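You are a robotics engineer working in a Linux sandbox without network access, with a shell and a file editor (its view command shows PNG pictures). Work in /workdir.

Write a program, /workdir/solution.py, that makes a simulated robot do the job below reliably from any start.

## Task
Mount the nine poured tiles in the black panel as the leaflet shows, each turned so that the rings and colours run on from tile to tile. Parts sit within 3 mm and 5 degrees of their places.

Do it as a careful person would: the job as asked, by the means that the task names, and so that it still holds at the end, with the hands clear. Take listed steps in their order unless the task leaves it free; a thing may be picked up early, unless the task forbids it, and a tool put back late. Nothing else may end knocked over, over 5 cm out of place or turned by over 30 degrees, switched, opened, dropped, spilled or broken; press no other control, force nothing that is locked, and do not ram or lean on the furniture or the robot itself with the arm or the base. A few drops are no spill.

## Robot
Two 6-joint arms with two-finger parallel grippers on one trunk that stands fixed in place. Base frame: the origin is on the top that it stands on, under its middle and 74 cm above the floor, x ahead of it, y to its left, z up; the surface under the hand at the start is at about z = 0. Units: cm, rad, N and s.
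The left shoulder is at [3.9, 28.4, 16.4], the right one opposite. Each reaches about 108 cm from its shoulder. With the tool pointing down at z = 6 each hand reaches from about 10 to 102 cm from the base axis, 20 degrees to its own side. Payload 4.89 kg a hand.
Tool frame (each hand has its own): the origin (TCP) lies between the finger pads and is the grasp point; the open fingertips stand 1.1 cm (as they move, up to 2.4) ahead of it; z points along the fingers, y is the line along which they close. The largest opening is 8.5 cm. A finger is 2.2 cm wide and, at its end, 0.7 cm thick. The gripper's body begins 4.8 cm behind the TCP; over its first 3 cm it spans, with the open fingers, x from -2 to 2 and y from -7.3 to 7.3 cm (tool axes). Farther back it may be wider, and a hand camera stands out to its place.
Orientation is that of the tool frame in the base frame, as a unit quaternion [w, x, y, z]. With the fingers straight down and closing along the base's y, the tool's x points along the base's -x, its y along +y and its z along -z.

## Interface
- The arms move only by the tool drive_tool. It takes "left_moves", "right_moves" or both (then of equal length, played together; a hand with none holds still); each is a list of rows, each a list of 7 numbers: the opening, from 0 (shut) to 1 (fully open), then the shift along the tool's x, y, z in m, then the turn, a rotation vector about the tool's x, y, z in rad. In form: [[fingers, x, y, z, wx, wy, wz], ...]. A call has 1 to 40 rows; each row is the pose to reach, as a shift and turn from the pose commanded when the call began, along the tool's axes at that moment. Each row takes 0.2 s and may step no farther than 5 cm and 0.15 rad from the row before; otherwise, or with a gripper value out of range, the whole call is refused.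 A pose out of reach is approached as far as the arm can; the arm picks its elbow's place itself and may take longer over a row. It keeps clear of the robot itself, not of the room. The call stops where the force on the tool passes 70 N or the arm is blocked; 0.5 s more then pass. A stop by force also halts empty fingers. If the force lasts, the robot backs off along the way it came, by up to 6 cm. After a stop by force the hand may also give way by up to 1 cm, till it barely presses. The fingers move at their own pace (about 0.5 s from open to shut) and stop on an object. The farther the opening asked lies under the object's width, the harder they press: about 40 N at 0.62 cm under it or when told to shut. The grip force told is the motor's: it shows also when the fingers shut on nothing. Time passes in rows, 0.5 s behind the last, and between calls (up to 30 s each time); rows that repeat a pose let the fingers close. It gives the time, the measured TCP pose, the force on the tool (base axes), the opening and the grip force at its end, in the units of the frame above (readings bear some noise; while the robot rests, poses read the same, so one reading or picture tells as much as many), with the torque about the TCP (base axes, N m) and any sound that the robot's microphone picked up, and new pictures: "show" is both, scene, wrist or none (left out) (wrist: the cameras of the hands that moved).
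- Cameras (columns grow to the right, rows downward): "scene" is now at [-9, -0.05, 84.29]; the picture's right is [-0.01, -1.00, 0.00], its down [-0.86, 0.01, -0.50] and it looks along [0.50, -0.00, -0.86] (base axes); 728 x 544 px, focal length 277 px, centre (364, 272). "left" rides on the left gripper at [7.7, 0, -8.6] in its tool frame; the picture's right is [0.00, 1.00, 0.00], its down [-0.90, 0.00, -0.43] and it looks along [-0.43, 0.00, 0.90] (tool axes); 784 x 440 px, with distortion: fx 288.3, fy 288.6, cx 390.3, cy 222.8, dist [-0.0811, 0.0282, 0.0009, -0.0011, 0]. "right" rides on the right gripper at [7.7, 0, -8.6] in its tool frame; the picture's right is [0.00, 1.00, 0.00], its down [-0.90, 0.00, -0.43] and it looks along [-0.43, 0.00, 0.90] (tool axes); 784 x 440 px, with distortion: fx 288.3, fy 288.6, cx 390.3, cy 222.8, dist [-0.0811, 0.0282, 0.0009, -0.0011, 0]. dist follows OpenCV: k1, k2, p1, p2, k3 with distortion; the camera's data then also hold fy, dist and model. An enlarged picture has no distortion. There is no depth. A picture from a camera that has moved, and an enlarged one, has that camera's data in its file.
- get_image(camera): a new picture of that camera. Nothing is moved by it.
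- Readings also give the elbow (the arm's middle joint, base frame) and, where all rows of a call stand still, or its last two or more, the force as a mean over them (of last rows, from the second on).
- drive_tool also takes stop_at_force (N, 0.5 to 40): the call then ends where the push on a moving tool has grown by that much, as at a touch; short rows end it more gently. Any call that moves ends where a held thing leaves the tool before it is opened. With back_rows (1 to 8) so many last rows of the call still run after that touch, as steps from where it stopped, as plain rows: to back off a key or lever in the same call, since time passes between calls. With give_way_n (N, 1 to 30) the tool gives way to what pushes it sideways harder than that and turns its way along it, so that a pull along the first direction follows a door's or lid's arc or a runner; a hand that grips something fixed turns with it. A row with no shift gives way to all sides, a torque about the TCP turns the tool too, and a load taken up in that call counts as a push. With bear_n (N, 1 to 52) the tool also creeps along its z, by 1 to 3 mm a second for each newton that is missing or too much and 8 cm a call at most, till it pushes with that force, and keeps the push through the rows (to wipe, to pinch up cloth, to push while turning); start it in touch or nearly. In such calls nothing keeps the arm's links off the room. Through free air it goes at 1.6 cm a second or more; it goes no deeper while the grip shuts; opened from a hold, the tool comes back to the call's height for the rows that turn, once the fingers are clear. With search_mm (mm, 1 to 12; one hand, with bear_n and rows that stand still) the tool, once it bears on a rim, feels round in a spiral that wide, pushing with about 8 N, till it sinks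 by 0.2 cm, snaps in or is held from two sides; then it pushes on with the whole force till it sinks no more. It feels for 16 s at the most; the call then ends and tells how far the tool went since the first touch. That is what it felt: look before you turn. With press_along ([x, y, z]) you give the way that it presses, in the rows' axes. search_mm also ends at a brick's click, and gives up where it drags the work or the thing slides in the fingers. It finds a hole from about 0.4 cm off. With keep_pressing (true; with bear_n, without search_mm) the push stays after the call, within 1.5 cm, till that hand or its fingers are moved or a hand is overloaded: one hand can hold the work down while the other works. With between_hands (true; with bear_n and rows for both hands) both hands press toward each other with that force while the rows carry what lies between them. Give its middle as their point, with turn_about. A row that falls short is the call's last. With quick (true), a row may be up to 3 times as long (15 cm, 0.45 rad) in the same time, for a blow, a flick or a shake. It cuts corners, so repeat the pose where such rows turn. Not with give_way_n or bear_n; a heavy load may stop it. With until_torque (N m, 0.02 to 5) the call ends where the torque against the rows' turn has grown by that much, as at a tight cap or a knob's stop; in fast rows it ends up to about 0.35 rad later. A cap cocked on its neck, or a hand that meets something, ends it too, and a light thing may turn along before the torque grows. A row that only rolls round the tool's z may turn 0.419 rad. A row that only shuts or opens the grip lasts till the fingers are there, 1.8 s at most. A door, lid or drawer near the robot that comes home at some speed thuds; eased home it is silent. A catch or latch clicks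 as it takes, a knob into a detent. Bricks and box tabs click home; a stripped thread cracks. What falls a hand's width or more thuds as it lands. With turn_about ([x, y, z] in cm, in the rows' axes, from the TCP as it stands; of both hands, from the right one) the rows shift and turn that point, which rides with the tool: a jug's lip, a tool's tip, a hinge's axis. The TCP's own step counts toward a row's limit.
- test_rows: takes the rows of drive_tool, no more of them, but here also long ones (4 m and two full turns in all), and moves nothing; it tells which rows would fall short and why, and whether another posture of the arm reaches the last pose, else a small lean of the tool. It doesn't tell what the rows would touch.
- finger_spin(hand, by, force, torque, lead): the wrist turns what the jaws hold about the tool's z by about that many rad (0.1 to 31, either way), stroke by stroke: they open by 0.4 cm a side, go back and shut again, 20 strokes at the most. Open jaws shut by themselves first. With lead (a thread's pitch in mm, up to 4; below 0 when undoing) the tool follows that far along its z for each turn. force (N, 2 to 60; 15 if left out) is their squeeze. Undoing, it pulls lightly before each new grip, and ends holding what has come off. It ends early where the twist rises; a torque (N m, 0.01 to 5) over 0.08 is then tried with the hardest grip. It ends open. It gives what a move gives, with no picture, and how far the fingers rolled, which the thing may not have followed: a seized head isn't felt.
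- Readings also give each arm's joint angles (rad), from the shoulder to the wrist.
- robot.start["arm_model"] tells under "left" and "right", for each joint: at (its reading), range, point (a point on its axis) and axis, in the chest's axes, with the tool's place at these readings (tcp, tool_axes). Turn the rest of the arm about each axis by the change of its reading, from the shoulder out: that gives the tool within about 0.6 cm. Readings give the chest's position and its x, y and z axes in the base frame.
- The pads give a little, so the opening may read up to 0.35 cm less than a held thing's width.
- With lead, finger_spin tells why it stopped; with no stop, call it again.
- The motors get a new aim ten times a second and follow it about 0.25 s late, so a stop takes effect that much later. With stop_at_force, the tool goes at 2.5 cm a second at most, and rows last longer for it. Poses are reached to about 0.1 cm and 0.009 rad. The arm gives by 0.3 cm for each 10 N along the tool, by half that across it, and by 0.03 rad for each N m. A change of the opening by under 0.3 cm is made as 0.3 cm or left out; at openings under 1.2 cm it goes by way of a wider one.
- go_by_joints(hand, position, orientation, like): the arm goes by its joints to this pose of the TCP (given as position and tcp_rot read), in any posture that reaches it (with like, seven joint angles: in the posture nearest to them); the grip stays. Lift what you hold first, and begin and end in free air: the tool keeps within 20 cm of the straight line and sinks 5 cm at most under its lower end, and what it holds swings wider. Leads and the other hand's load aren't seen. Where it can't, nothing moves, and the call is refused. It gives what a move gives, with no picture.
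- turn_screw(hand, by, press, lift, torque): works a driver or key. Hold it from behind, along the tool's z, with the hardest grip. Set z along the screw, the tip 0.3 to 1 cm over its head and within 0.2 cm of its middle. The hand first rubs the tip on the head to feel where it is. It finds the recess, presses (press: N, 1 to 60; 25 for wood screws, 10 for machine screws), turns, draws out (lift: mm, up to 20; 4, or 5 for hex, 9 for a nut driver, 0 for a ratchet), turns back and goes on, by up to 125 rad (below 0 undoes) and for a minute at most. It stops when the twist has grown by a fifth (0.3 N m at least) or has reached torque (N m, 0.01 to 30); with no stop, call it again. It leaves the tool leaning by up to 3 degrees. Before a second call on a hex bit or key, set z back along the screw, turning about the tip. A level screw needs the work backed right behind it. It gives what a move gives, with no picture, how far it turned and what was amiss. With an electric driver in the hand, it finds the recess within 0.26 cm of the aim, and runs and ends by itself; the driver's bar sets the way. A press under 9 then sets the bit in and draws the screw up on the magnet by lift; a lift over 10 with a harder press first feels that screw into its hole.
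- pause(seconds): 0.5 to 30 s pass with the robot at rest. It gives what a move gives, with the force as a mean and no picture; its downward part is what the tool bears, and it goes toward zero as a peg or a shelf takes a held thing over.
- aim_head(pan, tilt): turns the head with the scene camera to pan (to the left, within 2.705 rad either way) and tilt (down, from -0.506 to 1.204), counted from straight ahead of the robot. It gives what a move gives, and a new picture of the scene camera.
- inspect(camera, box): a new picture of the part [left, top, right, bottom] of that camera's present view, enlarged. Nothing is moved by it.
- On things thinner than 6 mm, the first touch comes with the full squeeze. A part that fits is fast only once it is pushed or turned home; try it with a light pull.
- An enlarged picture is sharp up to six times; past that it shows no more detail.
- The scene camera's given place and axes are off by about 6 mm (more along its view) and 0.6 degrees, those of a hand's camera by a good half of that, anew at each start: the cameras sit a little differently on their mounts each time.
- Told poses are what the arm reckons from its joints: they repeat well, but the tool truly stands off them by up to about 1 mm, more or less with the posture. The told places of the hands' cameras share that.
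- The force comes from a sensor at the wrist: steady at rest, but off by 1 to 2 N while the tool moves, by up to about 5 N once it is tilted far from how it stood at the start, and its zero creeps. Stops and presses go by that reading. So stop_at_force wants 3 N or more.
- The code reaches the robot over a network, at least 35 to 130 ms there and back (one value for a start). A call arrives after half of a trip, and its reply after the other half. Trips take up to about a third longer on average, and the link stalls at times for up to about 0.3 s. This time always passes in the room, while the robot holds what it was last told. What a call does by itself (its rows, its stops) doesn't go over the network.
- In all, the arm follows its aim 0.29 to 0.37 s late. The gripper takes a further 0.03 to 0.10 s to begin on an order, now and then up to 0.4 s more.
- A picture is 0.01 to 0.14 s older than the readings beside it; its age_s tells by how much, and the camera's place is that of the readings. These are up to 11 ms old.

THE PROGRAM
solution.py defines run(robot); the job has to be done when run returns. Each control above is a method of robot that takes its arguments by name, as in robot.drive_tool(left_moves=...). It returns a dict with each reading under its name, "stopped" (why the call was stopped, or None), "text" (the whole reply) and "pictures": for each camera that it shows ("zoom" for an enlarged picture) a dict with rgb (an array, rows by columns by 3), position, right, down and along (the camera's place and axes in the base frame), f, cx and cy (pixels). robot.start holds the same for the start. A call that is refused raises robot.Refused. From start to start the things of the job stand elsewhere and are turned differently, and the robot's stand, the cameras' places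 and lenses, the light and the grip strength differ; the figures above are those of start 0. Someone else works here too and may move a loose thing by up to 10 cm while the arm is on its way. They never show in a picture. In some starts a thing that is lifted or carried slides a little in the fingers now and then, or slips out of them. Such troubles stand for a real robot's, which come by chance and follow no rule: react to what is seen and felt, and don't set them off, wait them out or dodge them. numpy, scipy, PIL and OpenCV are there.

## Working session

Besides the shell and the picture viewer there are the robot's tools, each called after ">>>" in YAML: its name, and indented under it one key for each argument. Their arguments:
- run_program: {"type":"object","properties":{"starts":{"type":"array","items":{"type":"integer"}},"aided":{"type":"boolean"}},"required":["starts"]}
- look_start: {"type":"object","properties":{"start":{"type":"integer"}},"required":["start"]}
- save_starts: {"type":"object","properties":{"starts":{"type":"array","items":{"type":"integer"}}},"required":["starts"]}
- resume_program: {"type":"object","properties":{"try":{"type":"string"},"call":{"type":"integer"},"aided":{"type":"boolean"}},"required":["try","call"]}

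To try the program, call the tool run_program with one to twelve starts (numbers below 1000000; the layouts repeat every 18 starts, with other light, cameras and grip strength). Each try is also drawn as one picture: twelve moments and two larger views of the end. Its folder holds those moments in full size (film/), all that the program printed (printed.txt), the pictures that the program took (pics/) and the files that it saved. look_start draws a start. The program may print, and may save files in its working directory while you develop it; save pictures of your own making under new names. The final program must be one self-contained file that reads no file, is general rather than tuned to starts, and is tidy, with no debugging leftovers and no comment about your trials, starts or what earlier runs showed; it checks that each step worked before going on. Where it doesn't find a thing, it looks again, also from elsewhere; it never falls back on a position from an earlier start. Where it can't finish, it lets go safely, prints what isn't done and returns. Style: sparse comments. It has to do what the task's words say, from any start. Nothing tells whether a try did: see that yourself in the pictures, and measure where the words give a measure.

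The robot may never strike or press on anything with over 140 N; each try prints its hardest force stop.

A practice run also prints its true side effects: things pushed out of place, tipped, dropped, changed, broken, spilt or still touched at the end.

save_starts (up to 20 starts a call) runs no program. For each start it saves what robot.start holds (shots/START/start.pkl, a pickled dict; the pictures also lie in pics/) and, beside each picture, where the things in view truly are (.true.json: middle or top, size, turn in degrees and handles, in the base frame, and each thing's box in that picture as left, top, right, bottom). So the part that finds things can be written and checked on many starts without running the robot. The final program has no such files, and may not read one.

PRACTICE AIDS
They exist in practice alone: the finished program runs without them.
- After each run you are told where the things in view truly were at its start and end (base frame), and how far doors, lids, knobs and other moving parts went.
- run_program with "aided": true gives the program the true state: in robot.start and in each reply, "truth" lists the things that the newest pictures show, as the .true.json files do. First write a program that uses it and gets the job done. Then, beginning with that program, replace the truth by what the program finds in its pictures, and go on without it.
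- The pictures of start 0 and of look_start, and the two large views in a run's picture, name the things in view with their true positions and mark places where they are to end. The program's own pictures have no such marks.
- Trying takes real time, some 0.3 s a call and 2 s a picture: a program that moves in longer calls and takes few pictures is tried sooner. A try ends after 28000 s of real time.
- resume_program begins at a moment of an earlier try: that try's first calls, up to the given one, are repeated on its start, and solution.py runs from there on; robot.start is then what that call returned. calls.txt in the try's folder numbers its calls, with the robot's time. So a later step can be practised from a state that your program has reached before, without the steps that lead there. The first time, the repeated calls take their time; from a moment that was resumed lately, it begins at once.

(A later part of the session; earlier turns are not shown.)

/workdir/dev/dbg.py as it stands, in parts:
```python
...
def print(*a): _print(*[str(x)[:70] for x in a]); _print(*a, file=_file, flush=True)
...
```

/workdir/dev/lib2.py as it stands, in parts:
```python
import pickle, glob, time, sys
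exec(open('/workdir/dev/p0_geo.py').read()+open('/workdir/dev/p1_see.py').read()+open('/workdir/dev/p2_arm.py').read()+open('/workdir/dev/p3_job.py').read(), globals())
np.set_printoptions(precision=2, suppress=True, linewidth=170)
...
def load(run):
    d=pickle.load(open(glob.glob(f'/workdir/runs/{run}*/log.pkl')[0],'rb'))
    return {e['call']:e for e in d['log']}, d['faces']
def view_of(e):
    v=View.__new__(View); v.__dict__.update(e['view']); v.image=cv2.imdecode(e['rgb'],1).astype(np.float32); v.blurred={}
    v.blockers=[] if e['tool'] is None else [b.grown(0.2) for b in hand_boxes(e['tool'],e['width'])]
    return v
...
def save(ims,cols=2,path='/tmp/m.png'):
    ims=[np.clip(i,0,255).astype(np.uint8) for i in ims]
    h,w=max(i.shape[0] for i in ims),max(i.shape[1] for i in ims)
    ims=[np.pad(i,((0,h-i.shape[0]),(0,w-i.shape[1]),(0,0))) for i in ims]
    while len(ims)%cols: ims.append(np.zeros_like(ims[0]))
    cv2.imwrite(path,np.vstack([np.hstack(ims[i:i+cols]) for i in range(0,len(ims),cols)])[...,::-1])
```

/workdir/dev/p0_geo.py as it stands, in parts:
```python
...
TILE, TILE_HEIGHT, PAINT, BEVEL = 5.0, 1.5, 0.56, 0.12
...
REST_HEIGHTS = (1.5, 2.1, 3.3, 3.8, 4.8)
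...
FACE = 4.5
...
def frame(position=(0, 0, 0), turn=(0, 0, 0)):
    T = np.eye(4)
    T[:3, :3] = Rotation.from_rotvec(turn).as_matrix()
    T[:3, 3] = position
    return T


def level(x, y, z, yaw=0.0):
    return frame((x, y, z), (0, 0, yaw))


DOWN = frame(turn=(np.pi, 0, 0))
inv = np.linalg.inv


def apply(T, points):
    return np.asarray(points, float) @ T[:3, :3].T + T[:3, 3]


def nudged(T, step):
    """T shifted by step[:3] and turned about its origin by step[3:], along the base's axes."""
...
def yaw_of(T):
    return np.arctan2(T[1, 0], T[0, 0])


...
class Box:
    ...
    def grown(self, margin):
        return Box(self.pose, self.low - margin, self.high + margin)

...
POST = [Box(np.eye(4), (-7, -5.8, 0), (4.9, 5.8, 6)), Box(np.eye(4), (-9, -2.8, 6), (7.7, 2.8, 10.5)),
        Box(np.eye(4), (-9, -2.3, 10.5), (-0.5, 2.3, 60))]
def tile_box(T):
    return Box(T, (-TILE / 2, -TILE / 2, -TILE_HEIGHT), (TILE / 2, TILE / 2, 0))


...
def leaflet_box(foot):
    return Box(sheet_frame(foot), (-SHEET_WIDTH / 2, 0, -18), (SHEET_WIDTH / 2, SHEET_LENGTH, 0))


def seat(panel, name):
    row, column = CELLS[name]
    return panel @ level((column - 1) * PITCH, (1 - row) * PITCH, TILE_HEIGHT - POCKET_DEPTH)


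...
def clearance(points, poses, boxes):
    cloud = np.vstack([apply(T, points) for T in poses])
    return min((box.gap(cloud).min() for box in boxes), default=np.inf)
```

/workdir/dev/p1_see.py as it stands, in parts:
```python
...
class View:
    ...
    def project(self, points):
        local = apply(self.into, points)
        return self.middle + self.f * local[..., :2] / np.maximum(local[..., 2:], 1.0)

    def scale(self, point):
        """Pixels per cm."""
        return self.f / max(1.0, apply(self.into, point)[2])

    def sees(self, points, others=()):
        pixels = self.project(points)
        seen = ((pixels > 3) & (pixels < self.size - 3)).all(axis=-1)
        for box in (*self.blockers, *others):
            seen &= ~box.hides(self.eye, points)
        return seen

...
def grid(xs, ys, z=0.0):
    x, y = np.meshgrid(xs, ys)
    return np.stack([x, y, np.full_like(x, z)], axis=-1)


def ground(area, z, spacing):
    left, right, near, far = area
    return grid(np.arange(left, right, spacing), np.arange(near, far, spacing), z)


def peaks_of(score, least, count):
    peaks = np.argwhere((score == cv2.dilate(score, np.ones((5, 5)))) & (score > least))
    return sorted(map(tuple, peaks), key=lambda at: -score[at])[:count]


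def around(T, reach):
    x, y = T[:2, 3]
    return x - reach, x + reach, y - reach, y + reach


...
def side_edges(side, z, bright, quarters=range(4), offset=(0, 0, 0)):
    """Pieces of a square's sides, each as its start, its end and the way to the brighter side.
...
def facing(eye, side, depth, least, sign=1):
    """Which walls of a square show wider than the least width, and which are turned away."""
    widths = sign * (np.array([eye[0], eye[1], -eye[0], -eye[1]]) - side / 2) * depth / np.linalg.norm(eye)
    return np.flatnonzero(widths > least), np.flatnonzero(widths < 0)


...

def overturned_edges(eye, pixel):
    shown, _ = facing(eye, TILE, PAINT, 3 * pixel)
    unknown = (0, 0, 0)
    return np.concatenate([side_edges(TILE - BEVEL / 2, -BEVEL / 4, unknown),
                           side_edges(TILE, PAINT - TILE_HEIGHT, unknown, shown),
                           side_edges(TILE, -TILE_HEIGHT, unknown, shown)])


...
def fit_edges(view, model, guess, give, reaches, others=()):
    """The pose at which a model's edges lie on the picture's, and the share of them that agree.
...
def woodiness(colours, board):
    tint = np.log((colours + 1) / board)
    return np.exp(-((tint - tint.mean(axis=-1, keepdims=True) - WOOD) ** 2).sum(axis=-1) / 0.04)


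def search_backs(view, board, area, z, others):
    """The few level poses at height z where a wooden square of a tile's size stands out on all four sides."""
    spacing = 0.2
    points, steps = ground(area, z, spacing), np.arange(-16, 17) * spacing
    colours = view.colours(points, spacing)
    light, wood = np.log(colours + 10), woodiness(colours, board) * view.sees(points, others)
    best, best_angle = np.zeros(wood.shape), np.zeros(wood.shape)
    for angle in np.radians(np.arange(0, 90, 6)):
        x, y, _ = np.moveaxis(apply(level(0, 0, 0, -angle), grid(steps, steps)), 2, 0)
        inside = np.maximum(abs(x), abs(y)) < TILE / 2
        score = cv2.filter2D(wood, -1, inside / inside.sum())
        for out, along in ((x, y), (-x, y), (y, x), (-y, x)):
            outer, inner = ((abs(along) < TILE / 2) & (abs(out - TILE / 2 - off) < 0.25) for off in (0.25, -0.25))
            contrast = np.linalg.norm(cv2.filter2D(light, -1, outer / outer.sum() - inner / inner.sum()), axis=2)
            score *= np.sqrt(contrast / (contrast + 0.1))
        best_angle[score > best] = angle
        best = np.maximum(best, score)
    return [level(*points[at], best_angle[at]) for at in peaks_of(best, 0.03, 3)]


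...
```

```bash
cd /workdir/dev; cat > t43.py <<'EOF'
from lib2 import *
import lib2
ims=[]
for run,name,c0 in (('028_start200','green',330),('028_start201','blue',442),('028_start206','blue',365),('028_start207','orange',346),('028_start208','yellow',80)):
    L,faces=load(run)
    calls=[c for c in L if c>c0]
    e=L[calls[0]]; t=e['truth'][name]; print(run,name,t['centre'],t['yaw'],t['tilt'],t['foot_top_z'],'panel-local',apply(inv(e['panel']),t['centre']))
    good=[]
    for c in calls:
        e=L[c]
        if e['truth'][name]['centre']!=t['centre']: break
        v=view_of(e)
        if v.sees(np.array([t['centre']]))[0]: good.append((c,e['tool'] is not None,round(v.scale(np.array(t['centre'])),1)))
    print('  ',good[:14])
    sel=[g for g in good if g[1]][:3]+[g for g in good if not g[1]][:1]
    while len(sel)<4: sel.append(sel[-1])
    for c,_,s in sel:
        v=view_of(L[c]); p=v.project(np.array(t['centre'])); r=int(7*s)
        im=cv2.getRectSubPix(v.image,(2*r,2*r),tuple(map(float,p))); ims.append(cv2.resize(im,(250,250),interpolation=cv2.INTER_CUBIC))
save(ims,4)
EOF
python3 t43.py; grep -n -A22 "^def block_edges" p1_see.bak; grep -n -A45 "^def search_blocks" p1_see.bak; grep -n -A12 "^def top_of" p*.bak
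```

```text
028_start200 green [40.7, 4.6, 3.1] 3.0 89 [0.6, 5.6] panel-local [-0.46 13.65  0.77]
   [(332, True, np.float64(13.3)), (338, False, np.float64(5.7)), (340, False, np.float64(18.5)), (342, False, np.float64(6.9)), (344, False, np.float64(7.0)), (351, True, np.float64(12.9)), (354, True, np.float64(13.3)), (357, True, np.float64(13.3)), (360, True, np.float64(12.2)), (363, True, np.float64(11.5)), (388, True, np.float64(13.6)), (391, True, np.float64(11.3)), (394, True, np.float64(14.3)), (426, True, np.float64(17.1))]
028_start201 blue [34.3, 12.3, 3.1] -85.0 89 [0.6, 5.6] panel-local [-13.31   2.18   0.82]
   [(444, True, np.float64(14.3)), (450, False, np.float64(5.9)), (452, False, np.float64(19.5)), (454, False, np.float64(7.0)), (456, False, np.float64(7.3)), (460, True, np.float64(16.1)), (463, True, np.float64(14.1)), (466, True, np.float64(12.9)), (469, True, np.float64(16.6)), (475, True, np.float64(14.1)), (503, True, np.float64(13.8)), (506, True, np.float64(11.3)), (509, True, np.float64(14.1)), (525, True, np.float64(16.1))]
028_start206 blue [45.1, 6.5, 3.1] 14.0 89 [0.6, 5.6] panel-local [ 7.68 12.94  0.79]
   [(367, True, np.float64(14.1)), (374, False, np.float64(5.5)), (376, False, np.float64(18.9)), (378, False, np.float64(6.7)), (380, False, np.float64(6.8)), (383, True, np.float64(10.4)), (386, True, np.float64(12.8)), (389, True, np.float64(13.1)), (392, True, np.float64(12.5)), (398, True, np.float64(11.3)), (404, True, np.float64(16.7)), (421, True, np.float64(13.1)), (436, True, np.float64(10.4)), (448, True, np.float64(16.1))]
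028_start207 orange [38.2, 19.4, 3.1] -52.0 89 [0.6, 5.6] panel-local [-14.75   6.39   0.8 ]
   [(348, True, np.float64(13.1)), (354, False, np.float64(5.8)), (356, False, np.float64(19.8)), (358, False, np.float64(6.9)), (360, False, np.float64(7.3)), (363, True, np.float64(14.5)), (366, True, np.float64(13.8)), (369, True, np.float64(12.7)), (372, True, np.float64(16.7)), (375, True, np.float64(10.0)), (406, True, np.float64(12.5)), (412, True, np.float64(15.6)), (429, True, np.float64(14.5)), (438, True, np.float64(13.2))]
028_start208 yellow [15.2, 23.9, 3.1] 8.0 89 [0.6, 5.6] panel-local [-14.83 -11.95   0.78]
   [(82, True, np.float64(12.5)), (88, False, np.float64(6.6)), (90, False, np.float64(21.0)), (92, False, np.float64(7.8)), (94, False, np.float64(8.5)), (103, True, np.float64(17.3)), (106, True, np.float64(11.0)), (112, True, np.float64(12.6)), (115, True, np.float64(13.8)), (167, True, np.float64(11.3)), (170, True, np.float64(15.2)), (179, True, np.float64(12.4)), (188, True, np.float64(12.1)), (191, True, np.float64(15.5))]
108:def block_edges(eye, pixel):
109-    """A tile's outer edges, whichever way it lies."""
110-    half, middle = np.array([TILE, TILE, TILE_HEIGHT]) / 2 - BEVEL / 3, np.array([0, 0, -TILE_HEIGHT / 2])
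111-    pieces = []
112-    for axis, signs in itertools.product(range(3), itertools.product((-1, 1), repeat=2)):
113-        outward = np.insert(signs, axis, 0)
114-        centre = middle + outward * half
115-        if (outward * (eye - centre)).max() > 0:
116-            cuts = centre + np.outer(np.linspace(-0.9, 0.9, int(3 * half[axis]) + 1) * half[axis], np.eye(3)[axis])
117-            pieces += [(a, b, np.zeros(3)) for a, b in zip(cuts, cuts[1:])]
118-    return np.array(pieces)
119-
120-
121-def plan_edges(eye, pixel):
122-    return side_edges(PLAN_SIDE, 0, (1, 0, 0))
123-
124-
125-def find_edges(view, T, edges, reach):
126-    """For each piece: where the picture shows it, the normal there, and whether it shows at all."""
127-    start, end = (view.project(apply(T, edges[:, i])) for i in (0, 1))
128-    normal = (end - start)[:, ::-1] * (1, -1)
129-    normal /= np.linalg.norm(normal, axis=1, keepdims=True) + 1e-9
130-    sign = np.sign(((view.project(apply(T, edges[:, 0] + edges[:, 2])) - start) * normal).sum(axis=1))
381:def search_blocks(view, board, area, z, depth, others):
382-    """The few level poses at height z where a wooden rectangle, a tile wide, stands out on all four sides."""
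383-    spacing = 0.2
384-    points, steps = ground(area, z, spacing), np.arange(-16, 17) * spacing
385-    colours = view.colours(points, spacing)
386-    light, wood = np.log(colours + 10), (woodiness(colours, board) * view.sees(points, others)).astype(np.float32)
387-    best, best_angle = np.zeros(wood.shape), np.zeros(wood.shape)
388-    for angle in np.radians(np.arange(0, 180, 6)):
389-        x, y, _ = np.moveaxis(apply(level(0, 0, 0, -angle), grid(steps, steps)), 2, 0)
390-        short, long = np.abs(x) < depth / 2, np.abs(y) < TILE / 2
391-        score = cv2.filter2D(wood, -1, (short & long) / (short & long).sum())
392-        for beyond, beside in ((x - depth / 2, long), (-x - depth / 2, long), (y - TILE / 2, short), (-y - TILE / 2, short)):
393-            outer, inner = (beside & (np.abs(beyond - offset) < 0.25) for offset in (0.25, -0.25))
394-            contrast = np.linalg.norm(cv2.filter2D(light, -1, outer / outer.sum() - inner / inner.sum()), axis=2)
395-            score *= np.sqrt(contrast / (contrast + 0.1))
396-        best_angle[score > best] = angle
397-        best = np.maximum(best, score)
398-    peaks = np.argwhere((best == cv2.dilate(best, np.ones((7, 7)))) & (best > 0.03))
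399-    return [level(*points[tuple(at)], best_angle[tuple(at)]) for at in sorted(peaks, key=lambda at: -best[tuple(at)])[:3]]
400-
401-
402-def find_overturned(view, board, area, others):
403-    """The pose of a tile that lies on its face or stands on a flank, and how well the picture bears it out."""
404-    fits = []
405-    for z, quarters in ((2.0, 2), (4.0, 2), (5.6, 1)):
406-        depth, height = (TILE, TILE_HEIGHT) if quarters == 2 else (TILE_HEIGHT, TILE)
407-        for top in search_blocks(view, board, area, z, depth, others):
408-            guess = top @ frame((0, 0, -height / 2), (0, quarters * np.pi / 2, 0)) @ level(0, 0, TILE_HEIGHT / 2)
409-            for lean in (0.01, 0.2):
410-                T, agree = fit_edges(view, block_edges, guess, (0.4, 0.4, 0.4, lean, lean, 0.1),
411-                                     (0.5, 0.3, 0.15, 0.1), others)
412-                points = apply(top_of(T), face_grid(12) * (depth / TILE, 1, 1))
413-                wood = (woodiness(view.colours(points, 0.3), board) * view.sees(points, others)).mean()
414-                fits.append((T, (agree - lean / 2) * min(1.0, wood / (0.8 if quarters == 2 else 0.5))))
415-    return max(fits, key=lambda fit: fit[1], default=(None, 0.0))
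416-
417-
418-def fit_held(view, face, expected):
419-    """A tile's pose between the pads, where it can only slide and pivot, and how well the picture bears it out."""
420-    def refined(guess):
421-        T, agree = fit_edges(view, tile_edges, guess, (0.4, 0.1, 0.4, 0.015, 0.1, 0.015), (0.25, 0.12, 0.06))
422-        return T, agree * min(1.0, likeness_at(view, face, T) / ALIKE) ** 2
423-
424-    best = refined(expected)
425-    if best[1] < 0.85:
426-        for slide, pivot in itertools.product((0, -0.9, 0.9), (0, -0.3, 0.3)):
p0_geo.bak:147:def top_of(T):
p0_geo.bak-148-    """The frame of a tile's uppermost side: its face, its back or a flank."""
p0_geo.bak-149-    middle = T @ level(0, 0, -TILE_HEIGHT / 2)
p0_geo.bak-150-    sides = [middle @ frame(turn=(0, k * np.pi / 2, 0)) @ level(0, 0, (TILE if k % 2 else TILE_HEIGHT) / 2)
p0_geo.bak-151-             for k in range(4)]
p0_geo.bak-152-    return max(sides, key=lambda side: side[2, 2])
p0_geo.bak-153-
p0_geo.bak-154-
p0_geo.bak-155-def panel_box(T):
p0_geo.bak-156-    return Box(T, (-PANEL / 2, -PANEL / 2, -PANEL_HEIGHT), (PANEL / 2, PANEL / 2, 0))
p0_geo.bak-157-
p0_geo.bak-158-
p0_geo.bak-159-def sheet_frame(foot):
```

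View /tmp/m.png

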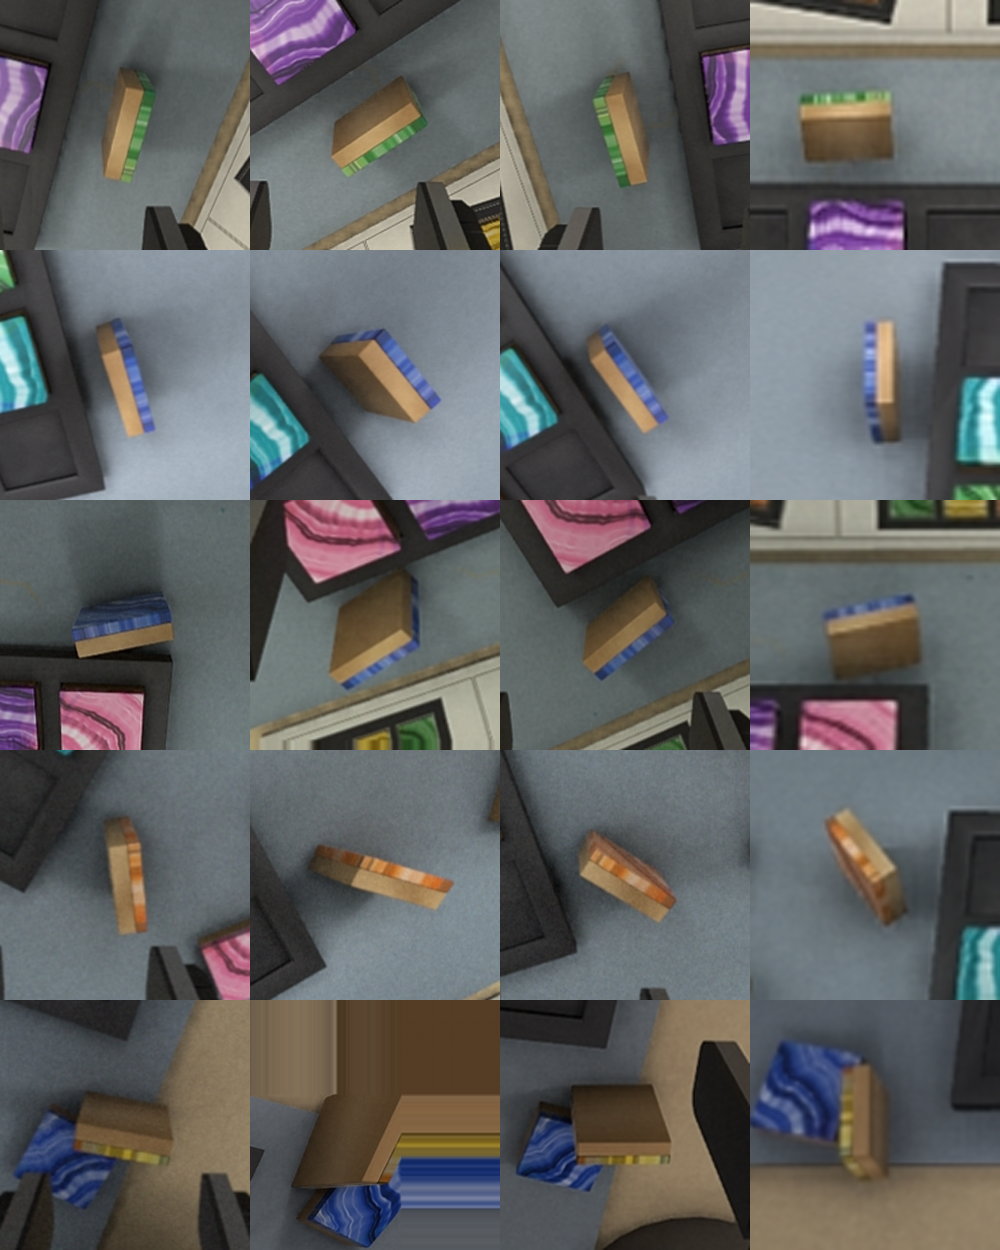

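```bash
cd /workdir/dev; cp p0_geo.py p0_geo.bk2; cp p1_see.py p1_see.bk2; cp p2_arm.py p2_arm.bk2; cp p3_job.py p3_job.bk2; cat t27.py; cat t28.py
python3 - <<'EOF'
import re
s=open('p0_geo.py').read()
s=s.replace('''inv = np.linalg.inv
''','''inv = np.linalg.inv

# A tile that is not face up: its frame and its bare wood's span along x, both seen from its top, and its height.
Posture = collections.namedtuple("Posture", "tile wood height")
ON_FACE = Posture(frame((0, 0, -TILE_HEIGHT), (0, np.pi, 0)), (-TILE / 2, TILE / 2), TILE_HEIGHT)
ON_FLANK = Posture(frame((-TILE_HEIGHT / 2, 0, -TILE / 2), (0, -np.pi / 2, 0)),
                   (PAINT - TILE_HEIGHT / 2, TILE_HEIGHT / 2), TILE)
''')
open('p0_geo.py','w').write(s)
s=open('p1_see.py').read()
a=s.index('def overturned_edges'); b=s.index('def plan_edges')
s=s[:a]+'''def overturned_edges(posture, eye, pixel):
    eye = apply(inv(posture.tile), eye)
    shown, _ = facing(eye, TILE, PAINT, 3 * pixel)
    unknown = (0, 0, 0)
    edges = np.concatenate([
        side_edges(TILE, 0, unknown, range(4) if eye[2] > 0 else shown), side_edges(TILE, -PAINT, unknown, shown),
        side_edges(TILE - BEVEL / 2, BEVEL / 4 - TILE_HEIGHT, unknown, range(4) if eye[2] < -TILE_HEIGHT else shown)])
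    edges[:, :2] = apply(posture.tile, edges[:, :2])
    return edges


'''+s[b:]
a=s.index('def search_backs'); b=s.index('def fit_held')
s=s[:a]+'''def search_wood(view, board, area, z, span, others):
    """The few level poses at height z where a wooden rectangle, a tile long, stands out on all four sides."""
    spacing, half = 0.2, (span[1] - span[0]) / 2
    points, steps = ground(area, z, spacing), np.arange(-16, 17) * spacing
    colours = view.colours(points, spacing)
    light, wood = np.log(colours + 10), woodiness(colours, board) * view.sees(points, others)
    best, best_angle = np.zeros(wood.shape), np.zeros(wood.shape)
    square_shaped = half == TILE / 2
    for angle in np.radians(np.arange(0, 90 if square_shaped else 180, 6)):
        x, y, _ = np.moveaxis(apply(level(0, 0, 0, -angle), grid(steps, steps)), 2, 0)
        across, along = abs(x) < half, abs(y) < TILE / 2
        score = cv2.filter2D(wood, -1, (across & along) / (across & along).sum())
        for out, beside in ((x - half, along), (-x - half, along), (y - TILE / 2, across), (-y - TILE / 2, across)):
            outer, inner = (beside & (abs(out - offset) < 0.25) for offset in (0.25, -0.25))
            contrast = np.linalg.norm(cv2.filter2D(light, -1, outer / outer.sum() - inner / inner.sum()), axis=2)
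            score *= np.sqrt(contrast / (contrast + 0.1))
        best_angle[score > best] = angle
        best = np.maximum(best, score)
    return [level(*points[at], best_angle[at] + turn) @ level(-np.mean(span), 0, 0)
            for at in peaks_of(best, 0.03, 3) for turn in ((0,) if square_shaped else (0, np.pi))]


def fit_overturned(view, board, posture, guess, give, others):
    T, agree = fit_edges(view, functools.partial(overturned_edges, posture), guess, give,
                         (0.5, 0.3, 0.15, 0.08), others)
    points = apply(T, grid(np.linspace(*posture.wood, 14)[2:-2], np.linspace(-FACE, FACE, 12) / 2))
    wood = (woodiness(view.colours(points, 0.2), board) * view.sees(points, others)).mean()
    free = clearance([(0, 0, -posture.height / 2)], [T], others) > 0.4
    return T, agree * min(1.0, wood / 0.8) * free


def find_overturned(view, board, area, others):
    """The top of a tile that lies on its face or stands on a flank, which of these, and how well that is borne out."""
    places = [(ON_FACE, z) for z in REST_HEIGHTS] + [(ON_FLANK, z - TILE_HEIGHT + TILE) for z in REST_HEIGHTS[:2]]
    fits = []
    for posture, z in places:
        for guess in search_wood(view, board, area, z, posture.wood, others):
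            for rise, lean in ((0.03, 0.005), (0.4, 0.2))[:2 if posture is ON_FACE else 1]:
                T, score = fit_overturned(view, board, posture, guess, (0.4, 0.4, rise, lean, lean, 0.1), others)
                fits.append((T, posture, score - lean / 2))
    return max(fits, key=lambda fit: fit[2], default=(None, None, 0.0))


'''+s[b:]
open('p1_see.py','w').write(s)
EOF
cat > t44.py <<'EOF'
from lib2 import *
from multiprocessing import Pool
import re
def one(a):
    run,name,c=a
    L,faces=load(run); e=L[c]; v=view_of(e); v.blockers+=POST
    board=np.array(re.findall(r'balance \w+ \[[^\]]*\] \[([^\]]*)\]',open(glob.glob(f'/workdir/runs/{run}*/debug.txt')[0]).read())[-1].split(),float)
    others=[tile_box(T).grown(.2) for n,T in {**e['loose'],**{n:seat(e['panel'],n) for n in e['seated']}}.items() if n!=name]+[leaflet_box(e['leaflet'])]
    t=e['truth'][name]; t0=time.time()
    T,p,s=find_overturned(v,board,around(e['tool'],18),others)
    c0=np.array(t['centre']); vis=v.sees(c0[None]+[0,0,2.5],others)[0] and abs(c0[:2]-e['tool'][:2,3]).max()<16
    if T is None: return f'{run[-3:]} {c} vis {vis} none'
    mid=apply(T,(0,0,-p.height/2)); out=apply(inv(e['panel']),mid)[:2]; fdir=(inv(e['panel'])@T@p.tile)[:2,2]
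    return f"{run[-3:]} {c} vis {int(vis)} {'flank' if p is ON_FLANK else 'face '} {s:.2f} err {mid-c0} yaw {np.degrees(yaw_of(T)):.0f}/{t['yaw']} {time.time()-t0:.1f}s"
if __name__=='__main__':
    jobs=[]
    for run,name,c0 in (('028_start200','green',330),('028_start201','blue',442),('028_start206','blue',365),('028_start207','orange',346),('028_start208','yellow',80)):
        L,faces=load(run); cs=[c for c in L if c>c0]; t=L[cs[0]]['truth'][name]['centre']
        jobs+=[(run,name,c) for c in cs if L[c]['tool'] is not None and L[c]['truth'][name]['centre']==t][:11]
    cv2.setNumThreads(1)
    with Pool(4) as p: print('\n'.join(p.map(one,jobs)))
EOF
nproc; python3 t44.py
```

```text
from lib2 import *
import multiprocessing as mp
def one(a):
    run,n,stride,c0,c1=a
    L,F=load(run); board=None; out=[]; k=0; fp=[]
    for c,e in L.items():
        if e['tool'] is None:
            if board is None:
                t=L[max(L)]['truth']['mounting']; board=board_colour(view_of(e),level(*t['centre'][:2],2.3,np.radians(t['yaw'])))
            continue
        if 4.7<e['width']<5.3 or c<c0 or c>c1: continue
        k+=1
        if k%stride: continue
        v=view_of(e); t=e['truth'].get(n); reach=18 if e['tool'][2,3]>15 else 11
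        oth=[tile_box(true_pose(u)).grown(.2) for m,u in e['truth'].items() if 'poured' in u['name'] and u['tilt']<60]+[leaflet_box(e['leaflet'])]
        t0=time.time(); T,s=find_overturned(v,board,around(e['tool'],reach),oth)
        vis=t and t['tilt']>100 and v.sees(np.array([t['centre']]))[0] and np.abs(np.subtract(t['centre'][:2],e['tool'][:2,3])).max()<reach-2
        d=None if T is None or not t else apply(T,(0,0,-.75))-t['centre']
        if vis: out.append('%s %d z%.0f score %.2f %s tilt %s/%s  %.1fs'%(run[-3:],c,e['tool'][2,3],s,d,T is not None and round(np.degrees(np.arccos(T[2,2]))),t and t['tilt'],time.time()-t0))
        else: fp.append((round(s,2),c))
    return out+['false: %d views, top %s'%(len(fp),sorted(fp)[::-1][:4])]
if __name__=='__main__':
    with mp.Pool(2) as p:
        for o in p.map(one,[('021_start200','green',1,30,330),('021_start201','orange',1,30,300),('021_start202','teal',1,30,300),('021_start203','green',1,30,330)]): print('\n'.join(o))
from lib2 import *
ims=[]
for a in sys.argv[1:]:
    r,c=a.split(':'); L,F=load('021_start'+r if len(r)==3 else r); e=L[int(c)]
    s=next(x for x in L.values() if x['tool'] is None); t=L[max(L)]['truth']['mounting']
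    board=board_colour(view_of(s),level(*t['centre'][:2],2.3,np.radians(t['yaw'])))
    v=view_of(e); reach=18 if e['tool'][2,3]>15 else 11
    oth=[tile_box(true_pose(u)).grown(.2) for m,u in e['truth'].items() if 'poured' in u['name'] and u['tilt']<60]+[leaflet_box(e['leaflet'])]
    T,sc=find_overturned(v,board,around(e['tool'],reach),oth)
    print(a,round(sc,2),T[:3,3],round(np.degrees(tilt_of(T))),[(m,u['centre'],u['tilt']) for m,u in e['truth'].items() if u.get('tilt',0)>20 and 'poured' in u['name']])
    ims.append(cv2.resize(draw(v,T,overturned_edges,oth),None,fx=.3,fy=.3,interpolation=cv2.INTER_AREA))
save(ims,3)
2
200 332 vis 1 flank 0.95 err [ 0.05 -0.02 -0.6 ] yaw -177/3.0 13.4s
200 348 vis 0 flank 0.29 err [-20.06   1.52  -0.  ] yaw 84/3.0 11.1s
200 351 vis 1 flank 0.88 err [ 0.18  0.02 -0.6 ] yaw -177/3.0 11.0s
200 354 vis 1 flank 0.95 err [ 0.05  0.37 -0.6 ] yaw -177/3.0 12.1s
200 357 vis 1 flank 0.95 err [-0.05  0.15 -0.02] yaw -177/3.0 12.5s
200 360 vis 1 flank 0.97 err [ 0.12  0.48 -0.61] yaw -177/3.0 11.5s
200 363 vis 0 face  0.34 err [-35.99  -0.98  -1.75] yaw 1/3.0 13.3s
200 366 vis 0 face  0.34 err [-30.04  -3.83   1.45] yaw 0/3.0 12.7s
200 369 vis 0 flank 0.26 err [-1.74 -4.27  0.  ] yaw 140/3.0 11.4s
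200 372 vis 0 flank 0.40 err [-1.35 -4.85  0.  ] yaw -17/3.0 11.7s
200 375 vis 0 flank 0.21 err [-31.49 -34.19  -0.6 ] yaw 81/3.0 14.1s
201 444 vis 1 flank 1.00 err [-0.01 -0.11  0.  ] yaw -85/-85.0 11.9s
201 460 vis 1 flank 0.93 err [ 0.06 -0.1  -0.01] yaw -85/-85.0 11.9s
201 463 vis 1 flank 0.72 err [ 0.39 -0.06  0.  ] yaw -86/-85.0 11.2s
201 466 vis 1 flank 0.88 err [ 0.09  0.24 -0.59] yaw -85/-85.0 10.5s
201 469 vis 1 flank 0.95 err [ 0.05 -0.07 -0.01] yaw -85/-85.0 12.8s
201 472 vis 0 face  0.49 err [ 0.64  1.71 -2.5 ] yaw -9/-85.0 13.8s
201 475 vis 0 flank 0.96 err [ 0.58  0.05 -0.59] yaw -85/-85.0 13.1s
201 478 vis 0 face  0.16 err [ -5.84 -16.11   0.96] yaw 43/-85.0 15.5s
201 481 vis 0 face  0.25 err [ 19.61 -41.81  -2.35] yaw 1/-85.0 16.9s
201 484 vis 0 face  0.19 err [ -5.31 -16.74  -0.05] yaw 54/-85.0 15.4s
201 487 vis 0 face  0.15 err [-22.6  -44.57  -2.36] yaw 62/-85.0 15.6s
206 367 vis 1 flank 0.93 err [-0.01  0.04 -0.  ] yaw -167/14.0 17.5s
206 383 vis 1 flank 1.00 err [ 0.61 -0.23 -0.59] yaw -168/14.0 17.1s
206 386 vis 1 flank 0.97 err [ 0.24  0.   -0.59] yaw -167/14.0 16.3s
206 389 vis 1 flank 1.00 err [ 0.08  0.19 -0.6 ] yaw -166/14.0 16.2s
206 392 vis 1 flank 0.84 err [ 0.39  0.17 -0.59] yaw -166/14.0 17.8s
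206 395 vis 0 face  0.19 err [  8.95 -15.82  -2.35] yaw 90/14.0 15.6s
206 398 vis 0 flank 0.36 err [-38.55  -3.01  -0.6 ] yaw 35/14.0 15.0s
206 401 vis 0 face  0.27 err [-36.08  -4.9   -1.75] yaw 83/14.0 15.2s
206 404 vis 0 face  0.31 err [ -7.25 -32.39  -2.35] yaw 0/14.0 16.3s
206 407 vis 0 flank 0.39 err [  0.69 -30.98  -0.6 ] yaw 90/14.0 13.4s
206 410 vis 0 flank 0.24 err [-38.11 -35.98  -0.6 ] yaw 92/14.0 16.5s
207 348 vis 1 flank 0.88 err [ 0.2   0.19 -0.6 ] yaw -50/-52.0 15.7s
207 363 vis 1 flank 0.91 err [-0.14 -0.2   0.  ] yaw -52/-52.0 17.7s
207 366 vis 1 flank 0.76 err [ 0.17 -0.02 -0.59] yaw -50/-52.0 18.4s
207 369 vis 1 flank 0.97 err [-0.07  0.23 -0.59] yaw -52/-52.0 17.9s
207 372 vis 0 flank 0.45 err [-1.78 -2.39 -0.6 ] yaw 147/-52.0 17.4s
207 375 vis 0 face  0.59 err [-0.01 -2.17 -0.05] yaw -3/-52.0 19.6s
207 378 vis 0 flank 0.39 err [-3.4 -2.9 -0.6] yaw 114/-52.0 16.5s
207 381 vis 0 flank 0.31 err [-10.88 -21.42  -0.6 ] yaw -2/-52.0 12.5s
207 384 vis 0 face  0.31 err [ 13.6  -47.03  -0.55] yaw 89/-52.0 16.0s
207 387 vis 0 flank 0.28 err [ 10.63 -32.96   0.  ] yaw 180/-52.0 18.7s
207 390 vis 0 face  0.33 err [-26.06 -52.25  -2.35] yaw 54/-52.0 17.4s
208 82 vis 1 flank 0.79 err [-0.13  0.32 -0.59] yaw -82/8.0 15.5s
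208 100 vis 0 flank 0.35 err [  1.61 -27.2    0.  ] yaw 88/8.0 16.6s
208 103 vis 0 face  0.52 err [ 1.14 -1.3   0.95] yaw 97/8.0 18.4s
208 106 vis 1 face  0.62 err [ 0.43 -0.69  0.61] yaw 16/8.0 18.2s
208 109 vis 0 flank 0.41 err [ 3.67 -0.98 -0.6 ] yaw -63/8.0 12.4s
208 112 vis 1 flank 0.54 err [-0.17 -1.21 -0.  ] yaw -63/8.0 7.4s
208 115 vis 1 flank 0.93 err [0.03 0.01 0.  ] yaw -82/8.0 7.5s
208 118 vis 0 flank 0.27 err [ 16.96 -30.05  -0.6 ] yaw -136/8.0 9.3s
208 121 vis 0 face  0.44 err [ 16.01 -29.18   0.97] yaw 14/8.0 10.6s
208 124 vis 0 face  0.35 err [ -4.28 -22.6   -1.83] yaw 1/8.0 7.3s
208 127 vis 0 face  0.31 err [ -3.96 -26.18   0.95] yaw 90/8.0 6.6s
```

```bash
cd /workdir/dev; python3 - <<'EOF'
s=open('p0_geo.py').read()
a=s.index("# A tile that is not face up"); b=s.index("def apply(")
s=s[:a]+'''# A tile that is not face up. Seen from its top: its own frame and the span of bare wood along x.
# Then its height, where its top may be, and how far that may be off in height and lean.
Posture = collections.namedtuple("Posture", "tile wood height tops gives")
ON_FACE = Posture(frame((0, 0, -TILE_HEIGHT), (0, np.pi, 0)), (-TILE / 2, TILE / 2), TILE_HEIGHT,
                  REST_HEIGHTS, ((0.03, 0.005), (0.4, 0.2)))
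ON_FLANK = Posture(frame((-TILE_HEIGHT / 2, 0, -TILE / 2), (0, -np.pi / 2, 0)),
                   (PAINT - TILE_HEIGHT / 2, TILE_HEIGHT / 2), TILE, (5.3,), ((0.3, 0.005),))


'''+s[b:]
open('p0_geo.py','w').write(s)
s=open('p1_see.py').read()
a=s.index("    places = [(ON_FACE"); b=s.index("    return max(fits, key=lambda fit: fit[2], default=(None, None")
s=s[:a]+'''    fits = []
    for posture in (ON_FACE, ON_FLANK):
        guesses = [T for z in posture.tops for T in search_wood(view, board, area, z, posture.wood, others)]
        for guess, (rise, lean) in itertools.product(guesses, posture.gives):
            T, score = fit_overturned(view, board, posture, guess, (0.4, 0.4, rise, lean, lean, 0.1), others)
            fits.append((T, posture, score - lean / 2))
'''+s[b:]
open('p1_see.py','w').write(s)
EOF
sed -i 's/Pool(4)/Pool(2)/' t44.py; python3 t44.py | awk '$4==1 || $6>0.55' | cut -c1-70
```

```text
200 332 vis 1 flank 0.95 err [ 0.01  0.05 -0.36] yaw -177/3.0 7.0s
200 351 vis 1 flank 0.93 err [-0.01  0.15 -0.15] yaw -177/3.0 4.3s
200 354 vis 1 flank 0.95 err [ 0.03  0.3  -0.44] yaw -177/3.0 4.5s
200 357 vis 1 flank 1.00 err [ 0.03  0.15 -0.18] yaw -177/3.0 5.5s
200 360 vis 1 flank 1.00 err [ 0.15  0.54 -0.71] yaw -177/3.0 6.9s
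201 444 vis 1 flank 1.00 err [ 0.19 -0.1   0.01] yaw -85/-85.0 6.7s
201 460 vis 1 flank 0.93 err [ 0.16 -0.01 -0.24] yaw -85/-85.0 6.7s
201 463 vis 1 flank 0.70 err [ 0.32 -0.05  0.1 ] yaw -86/-85.0 7.1s
201 466 vis 1 flank 0.95 err [ 0.08  0.02 -0.19] yaw -85/-85.0 7.1s
201 469 vis 1 flank 0.97 err [ 0.08 -0.02 -0.15] yaw -85/-85.0 6.9s
201 475 vis 0 flank 0.98 err [ 0.24 -0.05 -0.16] yaw -85/-85.0 5.5s
206 367 vis 1 flank 0.93 err [-0.02  0.04 -0.04] yaw -167/14.0 7.3s
206 383 vis 1 flank 0.97 err [ 0.37 -0.09 -0.34] yaw -167/14.0 6.6s
206 386 vis 1 flank 0.95 err [ 0.07  0.07 -0.23] yaw -166/14.0 6.5s
206 389 vis 1 flank 1.00 err [ 0.04  0.09 -0.35] yaw -166/14.0 6.5s
206 392 vis 1 flank 0.93 err [ 0.07  0.09 -0.13] yaw -166/14.0 7.1s
207 348 vis 1 flank 0.93 err [ 0.    0.   -0.21] yaw -50/-52.0 5.4s
207 363 vis 1 flank 0.89 err [ 0.09 -0.02  0.02] yaw -52/-52.0 4.1s
207 366 vis 1 flank 0.72 err [-0.04 -0.04  0.03] yaw -51/-52.0 5.1s
207 369 vis 1 flank 0.97 err [-0.06  0.05 -0.27] yaw -52/-52.0 4.8s
207 375 vis 0 flank 0.60 err [-2.34 -3.34 -0.49] yaw -3/-52.0 4.5s
208 82 vis 1 face  0.64 err [-4.44  4.92 -2.35] yaw 9/8.0 4.8s
208 106 vis 1 face  0.62 err [ 0.43 -0.69  0.61] yaw 16/8.0 4.2s
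208 112 vis 1 flank 0.54 err [-0.13 -1.03 -0.52] yaw -64/8.0 4.0s
208 115 vis 1 flank 0.93 err [0.03 0.01 0.01] yaw -82/8.0 4.9s
```

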